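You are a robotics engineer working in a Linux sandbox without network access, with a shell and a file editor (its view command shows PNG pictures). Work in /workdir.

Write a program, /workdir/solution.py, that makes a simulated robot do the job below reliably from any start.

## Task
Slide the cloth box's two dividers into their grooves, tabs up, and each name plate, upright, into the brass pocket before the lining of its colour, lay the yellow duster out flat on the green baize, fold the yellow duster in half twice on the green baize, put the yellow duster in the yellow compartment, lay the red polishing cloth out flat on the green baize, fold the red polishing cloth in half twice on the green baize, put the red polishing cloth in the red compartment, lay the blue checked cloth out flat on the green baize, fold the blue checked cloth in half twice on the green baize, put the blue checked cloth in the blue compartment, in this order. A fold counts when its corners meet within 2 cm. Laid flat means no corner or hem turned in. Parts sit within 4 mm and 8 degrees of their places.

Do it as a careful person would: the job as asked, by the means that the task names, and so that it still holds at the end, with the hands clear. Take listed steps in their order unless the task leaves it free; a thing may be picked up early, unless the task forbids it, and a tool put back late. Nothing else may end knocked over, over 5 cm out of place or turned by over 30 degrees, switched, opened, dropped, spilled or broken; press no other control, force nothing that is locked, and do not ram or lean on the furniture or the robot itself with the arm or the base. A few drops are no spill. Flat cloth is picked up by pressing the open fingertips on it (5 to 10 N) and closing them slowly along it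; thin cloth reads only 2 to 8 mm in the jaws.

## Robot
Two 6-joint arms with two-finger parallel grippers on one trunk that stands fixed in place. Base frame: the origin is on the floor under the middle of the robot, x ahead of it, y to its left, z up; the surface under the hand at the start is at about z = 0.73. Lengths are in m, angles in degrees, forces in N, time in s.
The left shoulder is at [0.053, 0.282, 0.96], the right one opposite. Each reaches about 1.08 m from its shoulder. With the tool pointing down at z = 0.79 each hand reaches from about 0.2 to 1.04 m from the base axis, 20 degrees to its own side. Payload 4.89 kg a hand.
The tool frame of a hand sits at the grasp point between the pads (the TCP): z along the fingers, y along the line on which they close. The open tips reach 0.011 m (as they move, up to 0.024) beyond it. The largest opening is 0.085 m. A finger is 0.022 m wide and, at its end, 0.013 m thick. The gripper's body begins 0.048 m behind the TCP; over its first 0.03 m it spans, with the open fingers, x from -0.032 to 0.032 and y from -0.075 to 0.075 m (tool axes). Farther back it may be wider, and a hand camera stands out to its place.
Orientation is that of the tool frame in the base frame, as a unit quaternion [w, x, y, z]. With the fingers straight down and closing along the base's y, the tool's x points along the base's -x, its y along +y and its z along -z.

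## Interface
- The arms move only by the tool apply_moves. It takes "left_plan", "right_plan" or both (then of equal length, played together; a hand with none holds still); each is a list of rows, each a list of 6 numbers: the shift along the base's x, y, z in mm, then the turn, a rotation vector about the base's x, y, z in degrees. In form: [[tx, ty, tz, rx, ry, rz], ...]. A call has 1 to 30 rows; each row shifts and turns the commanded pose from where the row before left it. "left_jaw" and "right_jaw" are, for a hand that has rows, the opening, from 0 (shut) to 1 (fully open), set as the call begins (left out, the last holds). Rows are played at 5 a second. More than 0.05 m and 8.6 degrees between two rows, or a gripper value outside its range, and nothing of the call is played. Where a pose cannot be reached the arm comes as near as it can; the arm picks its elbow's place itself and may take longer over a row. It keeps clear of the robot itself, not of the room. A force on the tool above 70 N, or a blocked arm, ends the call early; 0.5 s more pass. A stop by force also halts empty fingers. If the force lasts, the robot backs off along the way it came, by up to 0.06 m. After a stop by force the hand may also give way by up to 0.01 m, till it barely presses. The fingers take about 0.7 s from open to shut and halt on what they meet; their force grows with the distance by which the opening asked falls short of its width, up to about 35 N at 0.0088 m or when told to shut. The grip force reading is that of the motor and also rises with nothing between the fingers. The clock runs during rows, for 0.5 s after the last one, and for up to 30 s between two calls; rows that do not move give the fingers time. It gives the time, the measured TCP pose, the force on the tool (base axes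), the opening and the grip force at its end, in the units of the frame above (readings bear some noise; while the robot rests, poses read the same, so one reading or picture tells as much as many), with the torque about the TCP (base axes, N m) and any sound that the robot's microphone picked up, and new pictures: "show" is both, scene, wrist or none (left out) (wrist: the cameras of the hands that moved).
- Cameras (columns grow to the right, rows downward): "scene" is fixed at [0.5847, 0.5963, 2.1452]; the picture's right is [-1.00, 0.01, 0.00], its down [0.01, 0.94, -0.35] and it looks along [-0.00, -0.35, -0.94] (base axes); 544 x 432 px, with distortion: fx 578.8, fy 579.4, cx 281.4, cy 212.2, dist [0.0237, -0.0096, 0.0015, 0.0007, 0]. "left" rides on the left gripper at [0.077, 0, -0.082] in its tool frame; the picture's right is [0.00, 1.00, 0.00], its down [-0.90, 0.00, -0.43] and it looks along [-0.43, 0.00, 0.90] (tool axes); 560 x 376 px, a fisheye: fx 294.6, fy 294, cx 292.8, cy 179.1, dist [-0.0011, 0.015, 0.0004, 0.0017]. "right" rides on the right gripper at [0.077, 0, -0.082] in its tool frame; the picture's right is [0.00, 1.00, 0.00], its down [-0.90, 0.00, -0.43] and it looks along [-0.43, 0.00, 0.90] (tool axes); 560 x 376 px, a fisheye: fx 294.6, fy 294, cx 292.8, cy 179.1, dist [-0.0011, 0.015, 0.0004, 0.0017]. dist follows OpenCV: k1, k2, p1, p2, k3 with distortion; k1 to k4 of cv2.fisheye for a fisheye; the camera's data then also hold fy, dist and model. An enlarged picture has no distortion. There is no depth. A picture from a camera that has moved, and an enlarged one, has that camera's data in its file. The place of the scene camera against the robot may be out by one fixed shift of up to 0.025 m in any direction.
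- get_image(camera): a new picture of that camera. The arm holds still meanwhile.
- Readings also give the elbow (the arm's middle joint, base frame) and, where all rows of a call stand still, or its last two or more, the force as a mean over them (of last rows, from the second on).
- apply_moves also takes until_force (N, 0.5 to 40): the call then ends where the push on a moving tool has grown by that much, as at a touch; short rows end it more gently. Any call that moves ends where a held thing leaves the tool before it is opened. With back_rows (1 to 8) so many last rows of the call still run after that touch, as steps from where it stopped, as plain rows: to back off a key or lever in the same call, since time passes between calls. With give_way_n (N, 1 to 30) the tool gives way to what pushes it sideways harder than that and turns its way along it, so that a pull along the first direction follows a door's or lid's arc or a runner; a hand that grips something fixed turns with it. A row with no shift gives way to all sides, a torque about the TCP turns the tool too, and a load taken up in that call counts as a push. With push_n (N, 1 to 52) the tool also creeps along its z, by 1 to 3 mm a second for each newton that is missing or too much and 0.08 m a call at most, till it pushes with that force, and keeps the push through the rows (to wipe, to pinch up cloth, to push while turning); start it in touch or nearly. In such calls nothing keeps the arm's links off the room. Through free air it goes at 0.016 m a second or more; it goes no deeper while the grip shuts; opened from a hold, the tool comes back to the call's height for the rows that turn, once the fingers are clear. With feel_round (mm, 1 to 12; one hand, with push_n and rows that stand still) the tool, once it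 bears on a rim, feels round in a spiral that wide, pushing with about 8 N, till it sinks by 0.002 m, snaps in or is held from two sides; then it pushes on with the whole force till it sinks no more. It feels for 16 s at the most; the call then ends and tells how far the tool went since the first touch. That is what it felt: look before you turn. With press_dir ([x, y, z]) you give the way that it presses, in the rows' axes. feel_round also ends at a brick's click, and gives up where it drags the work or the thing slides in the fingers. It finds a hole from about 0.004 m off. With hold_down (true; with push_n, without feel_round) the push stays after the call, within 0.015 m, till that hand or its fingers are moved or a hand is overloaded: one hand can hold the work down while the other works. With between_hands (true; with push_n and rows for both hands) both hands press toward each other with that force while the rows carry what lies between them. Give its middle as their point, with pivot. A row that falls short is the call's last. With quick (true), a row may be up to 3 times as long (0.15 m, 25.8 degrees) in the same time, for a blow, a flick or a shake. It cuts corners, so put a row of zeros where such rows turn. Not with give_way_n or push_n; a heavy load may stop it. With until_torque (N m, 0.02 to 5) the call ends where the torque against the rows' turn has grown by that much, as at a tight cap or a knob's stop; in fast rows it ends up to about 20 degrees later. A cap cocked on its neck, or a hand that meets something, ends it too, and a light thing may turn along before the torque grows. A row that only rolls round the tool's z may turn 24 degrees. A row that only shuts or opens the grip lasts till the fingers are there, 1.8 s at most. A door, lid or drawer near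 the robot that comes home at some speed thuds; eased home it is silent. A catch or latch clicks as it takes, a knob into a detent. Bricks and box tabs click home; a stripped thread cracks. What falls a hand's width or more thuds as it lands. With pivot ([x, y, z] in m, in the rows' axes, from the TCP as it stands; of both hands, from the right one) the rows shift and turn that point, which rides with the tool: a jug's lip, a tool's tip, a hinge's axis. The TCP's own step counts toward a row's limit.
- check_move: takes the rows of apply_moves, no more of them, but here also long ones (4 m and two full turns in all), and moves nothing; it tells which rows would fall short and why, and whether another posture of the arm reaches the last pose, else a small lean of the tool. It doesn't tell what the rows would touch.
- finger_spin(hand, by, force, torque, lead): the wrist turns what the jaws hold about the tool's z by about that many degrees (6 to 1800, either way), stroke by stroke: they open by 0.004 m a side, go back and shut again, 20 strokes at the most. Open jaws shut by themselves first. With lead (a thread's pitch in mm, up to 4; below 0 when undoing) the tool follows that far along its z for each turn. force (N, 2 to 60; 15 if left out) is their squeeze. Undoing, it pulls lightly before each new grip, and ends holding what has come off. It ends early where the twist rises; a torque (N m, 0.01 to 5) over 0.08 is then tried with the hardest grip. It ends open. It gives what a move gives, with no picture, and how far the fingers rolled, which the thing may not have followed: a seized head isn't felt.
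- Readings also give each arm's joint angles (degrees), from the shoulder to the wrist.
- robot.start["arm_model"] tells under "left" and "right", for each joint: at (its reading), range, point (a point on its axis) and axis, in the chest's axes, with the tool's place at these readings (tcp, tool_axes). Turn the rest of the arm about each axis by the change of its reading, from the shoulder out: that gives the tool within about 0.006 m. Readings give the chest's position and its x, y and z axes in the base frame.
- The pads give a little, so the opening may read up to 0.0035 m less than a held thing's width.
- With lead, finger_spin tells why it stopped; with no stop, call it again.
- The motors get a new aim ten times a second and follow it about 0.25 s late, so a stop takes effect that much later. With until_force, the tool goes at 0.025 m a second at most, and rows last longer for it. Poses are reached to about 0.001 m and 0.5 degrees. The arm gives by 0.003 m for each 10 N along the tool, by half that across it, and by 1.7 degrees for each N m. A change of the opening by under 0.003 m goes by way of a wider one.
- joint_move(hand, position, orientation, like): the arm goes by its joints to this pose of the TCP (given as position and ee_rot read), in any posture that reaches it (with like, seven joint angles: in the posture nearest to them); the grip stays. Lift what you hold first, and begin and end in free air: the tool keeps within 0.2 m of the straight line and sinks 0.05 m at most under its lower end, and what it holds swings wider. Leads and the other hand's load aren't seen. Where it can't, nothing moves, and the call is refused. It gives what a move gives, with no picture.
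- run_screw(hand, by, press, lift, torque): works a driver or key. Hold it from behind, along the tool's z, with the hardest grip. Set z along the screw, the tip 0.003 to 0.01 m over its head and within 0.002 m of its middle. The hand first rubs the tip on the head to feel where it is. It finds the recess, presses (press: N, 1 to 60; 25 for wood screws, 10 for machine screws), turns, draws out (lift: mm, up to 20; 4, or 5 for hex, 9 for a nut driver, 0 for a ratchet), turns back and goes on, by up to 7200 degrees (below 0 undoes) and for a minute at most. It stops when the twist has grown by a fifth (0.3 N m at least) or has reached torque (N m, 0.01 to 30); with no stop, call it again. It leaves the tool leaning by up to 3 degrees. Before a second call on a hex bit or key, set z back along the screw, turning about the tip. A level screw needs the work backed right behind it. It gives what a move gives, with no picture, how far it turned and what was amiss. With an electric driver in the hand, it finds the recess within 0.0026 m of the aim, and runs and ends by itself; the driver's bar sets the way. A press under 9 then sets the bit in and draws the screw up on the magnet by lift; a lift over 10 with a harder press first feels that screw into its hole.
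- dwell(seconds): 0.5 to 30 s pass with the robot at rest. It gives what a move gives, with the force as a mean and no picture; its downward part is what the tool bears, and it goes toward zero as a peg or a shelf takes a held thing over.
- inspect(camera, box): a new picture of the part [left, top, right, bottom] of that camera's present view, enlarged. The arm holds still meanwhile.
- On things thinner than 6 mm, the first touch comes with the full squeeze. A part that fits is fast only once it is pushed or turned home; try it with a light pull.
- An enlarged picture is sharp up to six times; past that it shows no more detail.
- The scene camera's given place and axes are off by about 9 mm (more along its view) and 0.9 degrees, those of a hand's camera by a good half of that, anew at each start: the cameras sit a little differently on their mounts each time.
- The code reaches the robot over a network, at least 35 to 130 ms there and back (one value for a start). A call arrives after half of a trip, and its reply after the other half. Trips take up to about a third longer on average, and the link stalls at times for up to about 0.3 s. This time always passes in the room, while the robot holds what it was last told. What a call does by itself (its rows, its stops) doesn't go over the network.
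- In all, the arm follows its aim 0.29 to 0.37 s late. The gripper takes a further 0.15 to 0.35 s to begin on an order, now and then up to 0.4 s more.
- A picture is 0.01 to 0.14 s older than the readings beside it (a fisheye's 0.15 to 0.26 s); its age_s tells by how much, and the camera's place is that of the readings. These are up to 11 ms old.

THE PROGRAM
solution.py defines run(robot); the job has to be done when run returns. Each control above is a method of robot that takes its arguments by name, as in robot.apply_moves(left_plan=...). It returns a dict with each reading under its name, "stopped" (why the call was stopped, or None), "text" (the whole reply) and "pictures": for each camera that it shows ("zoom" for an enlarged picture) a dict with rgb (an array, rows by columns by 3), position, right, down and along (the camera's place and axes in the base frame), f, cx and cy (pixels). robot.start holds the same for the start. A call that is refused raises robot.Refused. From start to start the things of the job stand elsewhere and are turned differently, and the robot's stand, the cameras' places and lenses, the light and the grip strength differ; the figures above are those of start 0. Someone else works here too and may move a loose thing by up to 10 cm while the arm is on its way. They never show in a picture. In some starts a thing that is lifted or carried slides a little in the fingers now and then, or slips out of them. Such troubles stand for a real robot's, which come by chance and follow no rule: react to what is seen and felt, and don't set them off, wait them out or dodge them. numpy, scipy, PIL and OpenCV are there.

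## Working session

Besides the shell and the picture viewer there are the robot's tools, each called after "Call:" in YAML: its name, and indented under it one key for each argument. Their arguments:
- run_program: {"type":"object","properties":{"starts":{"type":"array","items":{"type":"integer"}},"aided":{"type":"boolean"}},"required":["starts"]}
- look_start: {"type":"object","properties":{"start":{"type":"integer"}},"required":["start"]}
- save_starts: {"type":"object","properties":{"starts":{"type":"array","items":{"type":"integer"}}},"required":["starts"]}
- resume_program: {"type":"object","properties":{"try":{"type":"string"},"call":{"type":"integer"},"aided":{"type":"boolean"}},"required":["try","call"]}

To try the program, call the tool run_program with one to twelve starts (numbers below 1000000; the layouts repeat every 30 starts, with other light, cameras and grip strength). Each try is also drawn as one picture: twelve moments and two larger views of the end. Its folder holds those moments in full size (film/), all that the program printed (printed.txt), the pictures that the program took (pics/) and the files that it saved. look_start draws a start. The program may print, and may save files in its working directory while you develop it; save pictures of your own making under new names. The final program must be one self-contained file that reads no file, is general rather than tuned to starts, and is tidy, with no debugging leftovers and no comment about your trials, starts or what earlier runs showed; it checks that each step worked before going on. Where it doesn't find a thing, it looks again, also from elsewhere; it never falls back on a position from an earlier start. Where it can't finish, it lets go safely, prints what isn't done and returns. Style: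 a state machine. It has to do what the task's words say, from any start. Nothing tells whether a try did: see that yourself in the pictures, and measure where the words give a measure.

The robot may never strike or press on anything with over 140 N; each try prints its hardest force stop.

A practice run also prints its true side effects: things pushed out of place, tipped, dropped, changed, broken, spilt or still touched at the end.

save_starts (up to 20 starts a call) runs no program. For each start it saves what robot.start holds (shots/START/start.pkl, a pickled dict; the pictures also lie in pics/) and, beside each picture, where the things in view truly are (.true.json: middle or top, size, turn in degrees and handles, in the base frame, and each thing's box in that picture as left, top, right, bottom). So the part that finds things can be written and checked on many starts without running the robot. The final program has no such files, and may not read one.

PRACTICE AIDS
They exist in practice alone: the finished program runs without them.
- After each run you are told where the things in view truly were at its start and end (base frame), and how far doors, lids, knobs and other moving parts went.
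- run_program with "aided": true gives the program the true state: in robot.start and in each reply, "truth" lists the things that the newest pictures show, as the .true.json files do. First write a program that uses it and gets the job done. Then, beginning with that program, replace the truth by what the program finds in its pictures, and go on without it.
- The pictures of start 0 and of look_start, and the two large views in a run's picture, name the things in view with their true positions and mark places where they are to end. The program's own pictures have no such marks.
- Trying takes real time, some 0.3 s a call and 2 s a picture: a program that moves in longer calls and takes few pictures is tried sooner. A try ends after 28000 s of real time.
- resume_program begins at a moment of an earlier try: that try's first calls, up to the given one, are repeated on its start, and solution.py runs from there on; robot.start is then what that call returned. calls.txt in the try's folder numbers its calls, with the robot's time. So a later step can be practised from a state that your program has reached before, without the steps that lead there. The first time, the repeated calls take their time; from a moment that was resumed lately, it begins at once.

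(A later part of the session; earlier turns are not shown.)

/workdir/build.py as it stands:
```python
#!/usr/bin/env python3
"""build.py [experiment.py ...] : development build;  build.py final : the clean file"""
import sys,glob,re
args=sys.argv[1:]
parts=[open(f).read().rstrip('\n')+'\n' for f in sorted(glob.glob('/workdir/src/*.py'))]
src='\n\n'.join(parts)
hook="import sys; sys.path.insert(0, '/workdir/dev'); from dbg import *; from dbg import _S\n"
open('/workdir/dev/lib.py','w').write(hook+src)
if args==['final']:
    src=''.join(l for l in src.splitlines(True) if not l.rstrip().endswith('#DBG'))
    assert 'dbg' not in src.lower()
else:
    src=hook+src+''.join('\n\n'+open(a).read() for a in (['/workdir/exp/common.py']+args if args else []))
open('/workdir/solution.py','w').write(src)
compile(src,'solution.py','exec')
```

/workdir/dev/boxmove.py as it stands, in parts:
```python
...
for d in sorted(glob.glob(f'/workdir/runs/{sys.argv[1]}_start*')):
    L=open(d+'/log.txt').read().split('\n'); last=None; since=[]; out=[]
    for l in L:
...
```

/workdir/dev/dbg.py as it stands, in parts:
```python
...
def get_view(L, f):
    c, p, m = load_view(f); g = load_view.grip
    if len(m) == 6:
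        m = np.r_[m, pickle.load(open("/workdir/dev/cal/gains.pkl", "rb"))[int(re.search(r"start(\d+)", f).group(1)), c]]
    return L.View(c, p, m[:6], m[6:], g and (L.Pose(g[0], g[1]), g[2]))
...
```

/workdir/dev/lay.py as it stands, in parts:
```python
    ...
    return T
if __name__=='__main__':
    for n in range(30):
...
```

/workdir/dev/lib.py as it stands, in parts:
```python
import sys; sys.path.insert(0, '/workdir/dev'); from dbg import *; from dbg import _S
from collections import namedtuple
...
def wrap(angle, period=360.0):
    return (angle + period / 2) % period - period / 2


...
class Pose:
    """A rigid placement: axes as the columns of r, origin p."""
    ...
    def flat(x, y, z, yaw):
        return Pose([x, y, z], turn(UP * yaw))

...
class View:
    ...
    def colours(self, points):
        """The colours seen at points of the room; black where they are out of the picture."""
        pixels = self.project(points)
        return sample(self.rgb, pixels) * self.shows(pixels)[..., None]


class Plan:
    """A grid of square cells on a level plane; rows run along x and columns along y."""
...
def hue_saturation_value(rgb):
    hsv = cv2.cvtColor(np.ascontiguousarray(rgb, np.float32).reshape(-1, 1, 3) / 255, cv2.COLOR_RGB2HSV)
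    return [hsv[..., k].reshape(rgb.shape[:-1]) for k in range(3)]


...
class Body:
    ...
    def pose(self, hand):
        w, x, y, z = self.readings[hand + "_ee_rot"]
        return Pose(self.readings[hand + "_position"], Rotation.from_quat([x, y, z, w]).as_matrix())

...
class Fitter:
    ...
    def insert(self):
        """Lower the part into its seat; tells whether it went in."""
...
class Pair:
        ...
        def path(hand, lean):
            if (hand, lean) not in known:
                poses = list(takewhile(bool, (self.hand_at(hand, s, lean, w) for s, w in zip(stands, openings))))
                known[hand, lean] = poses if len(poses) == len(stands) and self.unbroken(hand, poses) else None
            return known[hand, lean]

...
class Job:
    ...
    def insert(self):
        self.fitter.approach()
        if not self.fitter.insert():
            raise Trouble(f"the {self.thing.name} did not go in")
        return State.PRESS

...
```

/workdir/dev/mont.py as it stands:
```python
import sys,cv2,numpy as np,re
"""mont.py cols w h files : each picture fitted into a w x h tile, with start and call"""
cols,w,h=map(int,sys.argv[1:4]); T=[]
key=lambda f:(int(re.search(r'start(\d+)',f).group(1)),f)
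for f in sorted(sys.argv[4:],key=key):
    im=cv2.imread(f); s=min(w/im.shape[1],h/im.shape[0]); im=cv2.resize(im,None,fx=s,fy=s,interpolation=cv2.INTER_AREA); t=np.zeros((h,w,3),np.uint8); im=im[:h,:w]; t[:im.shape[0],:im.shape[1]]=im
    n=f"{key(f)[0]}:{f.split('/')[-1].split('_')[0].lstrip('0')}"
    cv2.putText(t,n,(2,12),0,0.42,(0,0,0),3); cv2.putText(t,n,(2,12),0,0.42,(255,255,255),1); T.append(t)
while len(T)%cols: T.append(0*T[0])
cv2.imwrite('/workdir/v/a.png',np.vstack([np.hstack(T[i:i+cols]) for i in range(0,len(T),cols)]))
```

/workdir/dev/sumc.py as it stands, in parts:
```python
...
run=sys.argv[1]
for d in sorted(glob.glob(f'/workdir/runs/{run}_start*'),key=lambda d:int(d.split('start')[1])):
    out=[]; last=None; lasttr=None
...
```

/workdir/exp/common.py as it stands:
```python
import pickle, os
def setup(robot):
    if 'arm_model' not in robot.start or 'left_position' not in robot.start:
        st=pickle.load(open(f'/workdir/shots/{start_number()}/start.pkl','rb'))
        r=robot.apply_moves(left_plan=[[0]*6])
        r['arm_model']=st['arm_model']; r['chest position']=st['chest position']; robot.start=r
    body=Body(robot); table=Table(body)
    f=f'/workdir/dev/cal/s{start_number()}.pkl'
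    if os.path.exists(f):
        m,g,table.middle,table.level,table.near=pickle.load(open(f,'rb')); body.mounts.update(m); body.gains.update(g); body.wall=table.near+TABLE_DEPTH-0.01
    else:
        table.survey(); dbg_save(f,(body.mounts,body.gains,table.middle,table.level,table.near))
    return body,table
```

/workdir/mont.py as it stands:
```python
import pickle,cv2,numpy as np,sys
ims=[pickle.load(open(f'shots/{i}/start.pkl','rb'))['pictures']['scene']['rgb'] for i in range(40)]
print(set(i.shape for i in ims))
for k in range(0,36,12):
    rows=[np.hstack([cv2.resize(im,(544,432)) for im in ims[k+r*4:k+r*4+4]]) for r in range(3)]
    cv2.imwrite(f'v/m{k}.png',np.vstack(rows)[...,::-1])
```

View /workdir/v/a.png

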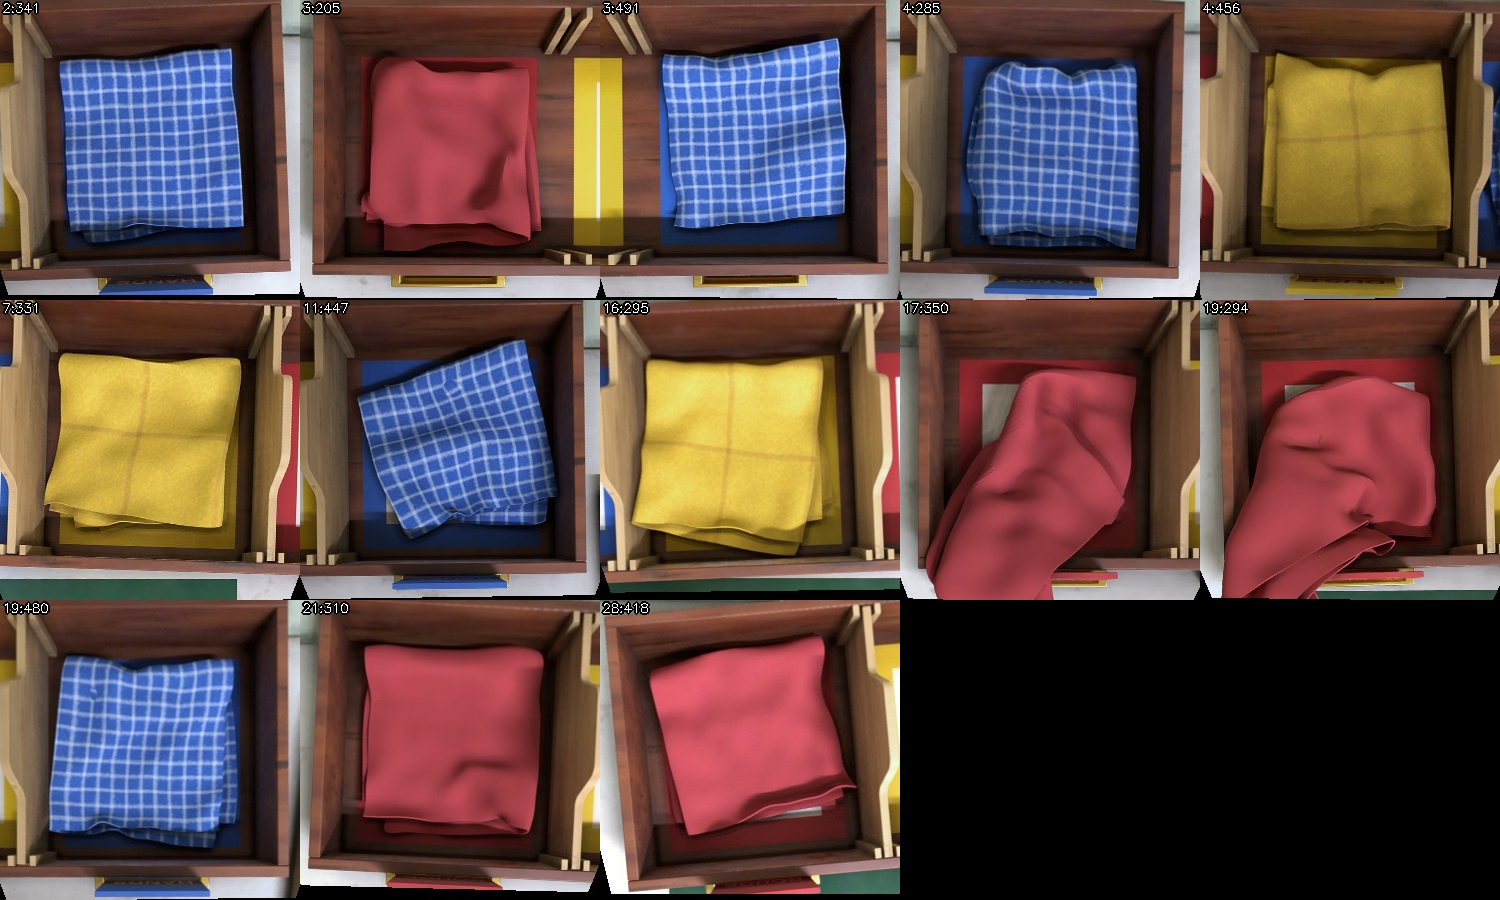

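```bash
cd /workdir; python3 build.py exp/e20.py; cat > dev/t_stow.py <<'E'
import sys; sys.path.insert(0,'/workdir/dev')
import lib as L; from lib import *; from dbg import _S,get_view; _S['off']=True
import glob,re
def samples(runs=('027',)):
    for run in runs:
      for d in sorted(glob.glob(f'/workdir/runs/{run}_start*'),key=lambda d:int(d.split('start')[1])):
        for l in open(d+'/log.txt'):
            m=re.match(r'\[c(\d+) .*?\] STOWED (\w+) \[(.*?)\] (\S+)',l)
            if m:
                c=int(m[1]); p=np.array(m[3].split(),float)
                yield d.split('start')[1]+':'+m[1],m[2],Pose.flat(*p,float(m[4])),get_view(L,f'{d}/views/{c:04d}.pkl'),get_view(L,f'{d}/views/{c-1:04d}.pkl')
if __name__=='__main__':
    T=[]
    for name,col,place,v,w in samples():
        plan=Plan(place.p[:2]-0.1,place.p[:2]+0.1,place.p[2]+0.004,0.0008)
        rgb=cv2.GaussianBlur(v.colours(plan.points),(0,0),1.0); h,s,val=hue_saturation_value(rgb)
        a=cv2.applyColorMap(np.clip((s-0.4)/0.6*255,0,255).astype(np.uint8),cv2.COLORMAP_JET)[::-1,::-1].copy()
        cv2.putText(a,name,(2,14),0,0.5,(255,255,255),2); T.append(a)
        print(name,col,np.median(s[100:150,100:150]),np.median(wrap(h[100:150,100:150])),v.pose.p-place.p,v.rgb.shape)
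    while len(T)%5: T.append(0*T[0])
    cv2.imwrite('/workdir/v/a.png',np.vstack([np.hstack(T[i:i+5]) for i in range(0,len(T),5)]))
E
cd dev; python3 t_stow.py
```

```text
2:341 blue 0.5585075 -138.01755 [-0.0615 -0.0032  0.2517] (560, 560, 3)
3:205 red 0.6031202 -5.8338623 [-0.0602  0.0014  0.246 ] (560, 560, 3)
3:491 blue 0.54607034 -138.47868 [-0.059   0.012   0.2439] (560, 560, 3)
4:285 blue 0.52319574 -138.6796 [-0.0653 -0.0112  0.2603] (560, 560, 3)
4:456 yellow 0.6887944 45.517654 [-0.0636 -0.0159  0.2608] (560, 560, 3)
7:331 yellow 0.6807687 45.7349 [-0.0868 -0.0205  0.2459] (560, 560, 3)
11:447 blue 0.54833835 -137.96289 [-0.0748 -0.009   0.2462] (560, 560, 3)
16:295 yellow 0.6507025 47.35331 [-0.0671 -0.0168  0.2522] (560, 560, 3)
17:350 red 0.6247948 -5.389679 [-0.0971  0.0309  0.2418] (560, 560, 3)
19:294 red 0.61009824 -4.845703 [-0.0943  0.022   0.2392] (560, 560, 3)
19:480 blue 0.52165556 -138.18317 [-0.0659 -0.0032  0.2423] (560, 560, 3)
21:310 red 0.61019987 -5.301697 [-0.0632  0.0124  0.2392] (560, 560, 3)
28:418 red 0.5944582 -6.747711 [-0.0397 -0.0019  0.2657] (560, 560, 3)
```

View /workdir/v/a.png

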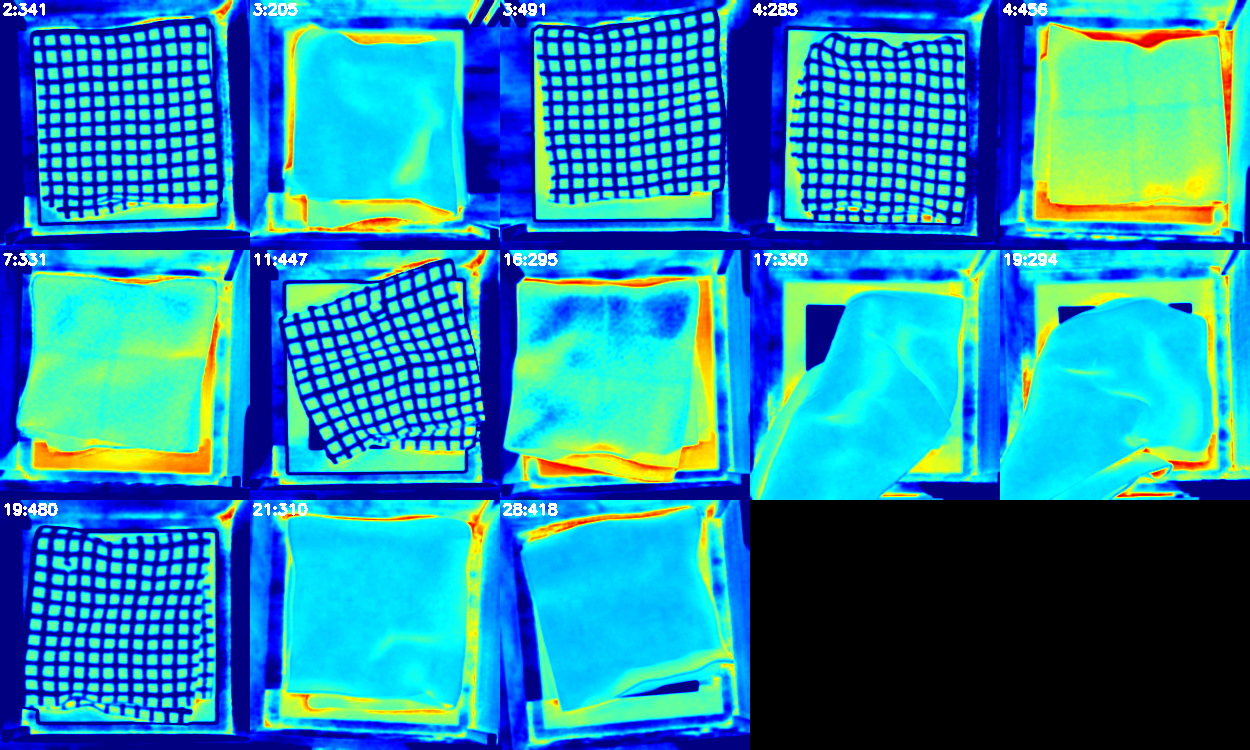

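```bash
cd /workdir; for s in 2 3 4 7 11 16 17 19 21 28; do echo == $s; grep -E "GAP2|STOWED|carry|fold two|grip (three|four)" runs/027_start$s/log.txt | grep -B4 STOWED | grep -E "GAP2|carry" | cut -c1-170; done; awk '/carry/{f=1} f{print} /STOWED/{if(f) exit}' runs/027_start17/log.txt | cut -c1-200
```

```text
== 2
[c323 t482 r1024] GAP2 0.0087 [ 0.0038  0.0006  0.0001 -0.0017 -0.0023 -0.0023] 0.006133786368465268 [0.1387 0.1446]
[c323 t482 r1024] carry right -90 22.46623497635778 (array([  0.4816, -15.9927,   0.    ]), 91.72491428866238)
== 3
[c187 t290 r757] GAP2 0.0113 [ 0.0037  0.0005  0.0022  0.0015 -0.003  -0.0003] 0.009972295057170968 [0.1361 0.1561]
[c187 t290 r757] carry left -90 20.506356982413596 (array([ -0.0565, -15.9999,   0.    ]), 89.79768074703152)
[c472 t765 r2057] GAP2 0.0102 [ 0.0015  0.0036 -0.004   0.005  -0.0062  0.0026] 0.002455888141240395 [0.1352 0.1443]
[c472 t765 r2057] carry left -90 31.987787355415996 (array([  0.1417, -23.9996,   0.    ]), 90.33834077597187)
== 4
[c267 t414 r851] GAP2 0.0062 [-0.0026 -0.0052 -0.0041 -0.0023 -0.0015  0.0009] 0.004530463138671937 [0.1345 0.1451]
[c267 t414 r851] carry right -90 20.781864513332902 (array([ -0.3439, -15.9963,   0.    ]), 88.7683534180132)
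[c438 t684 r1499] GAP2 0.0097 [-0.0018  0.0004 -0.0041 -0.0011 -0.0041 -0.0014] 0.004888409517355048 [0.1368 0.1381]
[c438 t684 r1500] carry right -90 19.52073062500235 (array([ -0.4064, -15.9948,   0.    ]), 88.54454696803286)
== 7
[c313 t488 r876] GAP2 0.0105 [ 0.0025 -0.0038 -0.0044 -0.0014  0.0001  0.0013] 0.0037852965758363925 [0.1384 0.1455]
[c313 t488 r877] carry right -90 25.322511433949412 (array([19.5846, -8.8215,  0.    ]), 86.67748625169706)
== 11
[c429 t668 r1461] GAP2 0.0092 [ 0.0007  0.002  -0.0038  0.0078 -0.0052 -0.0001] 0.0019549234110019884 [0.1357 0.1455]
[c429 t668 r1461] carry right 90 29.61597769492812 (array([  0.2649, -23.9985,   0.    ]), -89.36761712208062)
== 16
[c277 t422 r741] GAP2 0.0041 [ 0.0022  0.0021  0.001   0.001  -0.0009 -0.0007] 0.0026312173012083833 [0.1375 0.1422]
[c277 t422 r742] carry right 90 16.93689389946421 (array([19.9811,  0.8682, -0.    ]), -87.51197915505612)
== 17
[c332 t512 r941] GAP2 0.0088 [-0.0025  0.0041 -0.0053  0.0014  0.0003 -0.0023] 0.0068017557984155815 [0.135 0.141]
[c332 t512 r941] carry left 90 31.08097320560698 (array([ -0.1298, -23.9996,   0.    ]), -90.30986487002417)
== 19
[c276 t410 r781] GAP2 0.0088 [-0.0015  0.0054 -0.0069  0.0049  0.001   0.001 ] 0.005933948694459751 [0.1358 0.1424]
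[c276 t410 r781] carry left 90 34.560797361779706 (array([-29.6225,  -8.9745,   0.    ]), -86.69813560497576)
[c462 t702 r1662] GAP2 0.0121 [-0.0021 -0.0041 -0.002  -0.003  -0.0044 -0.0029] 0.0024526526566446645 [0.138 0.143]
[c462 t702 r1662] carry right 90 21.843923650922726 (array([ -0.0366, -16.    ,   0.    ]), -90.13116660383048)
== 21
[c292 t429 r829] GAP2 0.0071 [ 0.002   0.0002  0.      0.004  -0.0002 -0.0003] 0.0030653214595115215 [0.137 0.143]
[c292 t429 r830] carry left -90 30.821468523426013 (array([ -1.173 , -23.9713,   0.    ]), 87.19858987909643)
== 28
[c400 t628 r1361] GAP2 0.0058 [-0.0014  0.0001 -0.0057 -0.0011 -0.0021 -0.0008] 0.004151984658876377 [0.1376 0.1403]
[c400 t628 r1361] carry left 90 4.1116543133412735 (array([ 0., -0.,  0.]), -84.86637069945922)
[c332 t512 r941] carry left 90 31.08097320560698 (array([ -0.1298, -23.9996,   0.    ]), -90.30986487002417)
[c333 t517 r942]   mv  R6 [ 0.5372 -0.5496  0.9783] F[0.0, 0.5, 0.3] T[0.01, -0.03, 0.0] w85.0 errr[-0.5 -0.1 -1.7] {'quick': True} 
[c334 t519 r944]   mv  L7 [ 0.6883 -0.1253  0.8503] F[0.0, -0.3, 0.0] T[0.0, -0.01, -0.02] w44.2 errl[ 0.3 -2.  -3.4] {'quick': True} 
[c335 t521 r945]   mv  L4 [ 0.6859 -0.1221  0.7544] F[0.7, -0.1, 2.0] T[-0.02, -0.03, -0.02] w44.2 errl[-2.1  1.2 -0.3]  
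[c336 t522 r948]   mv  L2 [ 0.6862 -0.1229  0.7537] F[-0.2, 0.58, 4.76] T[0.01, 0.05, 0.07] w44.2 {'push_n': 7} 
[c337 t524 r952]   mv  L2 [ 0.6861 -0.1289  0.755 ] F[-1.9, 0.4, 7.5] T[-0.05, 0.06, 0.03] w33.7 {'push_n': 7} 
[c338 t525 r956]   mv  L2 [ 0.6863 -0.1341  0.7563] F[-2.5, 1.0, 10.0] T[-0.1, 0.02, -0.02] w21.0 {'push_n': 7} 
[c339 t526 r959]   mv  L2 [ 0.6863 -0.1381  0.7571] F[0.0, 3.0, 6.9] T[0.01, -0.02, 0.02] w12.7 {'push_n': 7} 
[c340 t528 r965]   mv  L2 [ 0.6862 -0.1435  0.7575] F[-0.1, 1.8, 7.1] T[-0.01, -0.01, 0.04] w9.6 {'push_n': 7} 
[c340 t528 r965] grip three 0.0096
[c341 t531 r973]   mv  L10 [ 0.6813 -0.2294  0.9709] F[0.5, 0.0, -0.3] T[0.01, -0.04, -0.02] w9.2 errl[-0.8 -3.  -4.9]  
[c341 t531 r973] grip four 0.0092
[c342 t534 r983]   mv  L14 [ 0.82   -0.0184  0.9824] F[0.49, 0.13, -0.24] T[0.02, -0.01, -0.02] w8.4 errl[0.6 1.7 1.2]  
[c343 t537 r994]   mv  L8 [ 0.8561 -0.0201  0.8599] F[0.0, -0.8, 0.7] T[-0.02, -0.01, 0.0] w8.4 errl[-0.3  0.2  0.7]  
[c344 t542 r1007]   mv  L12 [ 0.9276 -0.0201  0.7771] F[-0.6, 0.2, 0.4] T[0.03, 0.0, -0.05] w8.4 errl[ 0.2  0.5 -0.1] {'until_force': 10} 
[c345 t543 r1010]   mv  L1 [ 0.9276 -0.0201  0.7773] F[0.03, 0.28, 0.03] T[-0.01, 0.04, 0.01] w18.3  
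[c346 t544 r1013]   mv  L3 [ 0.9393 -0.0207  0.8008] F[0.6, 0.6, -0.1] T[-0.01, 0.01, -0.03] w18.3  
[c347 t546 r1016]   mv  L2 [ 0.9401 -0.0238  0.8799] F[0.5, -0.7, -0.4] T[-0.01, 0.01, 0.02] w18.3  
[c348 t548 r1017]   mv  L8 [0.9015 0.004  0.9168] F[-0.08, -0.28, -0.13] T[-0.02, 0.0, 0.0] w85.4 errl[0.7 2.9 1.9] {'quick': True} 
[c349 t548 r1019]   look left
[c349 t548 r1019] fit cloth box True [-0.5176 -0.9862  0.0268] [117.  97.] 0.5 0.79 ('off', [-0.6, 0.1, 0.0], -0.3, 0)
[c350 t548 r1021]   look left
[c350 t548 r1021] STOWED red [ 0.9013 -0.0205  0.736 ] -90.30986487002417
```

```bash
cd /workdir; python3 dev/mont.py 6 250 250 runs/027_start*/dbg/*_packet.jpg
```

```text
(no output)
```

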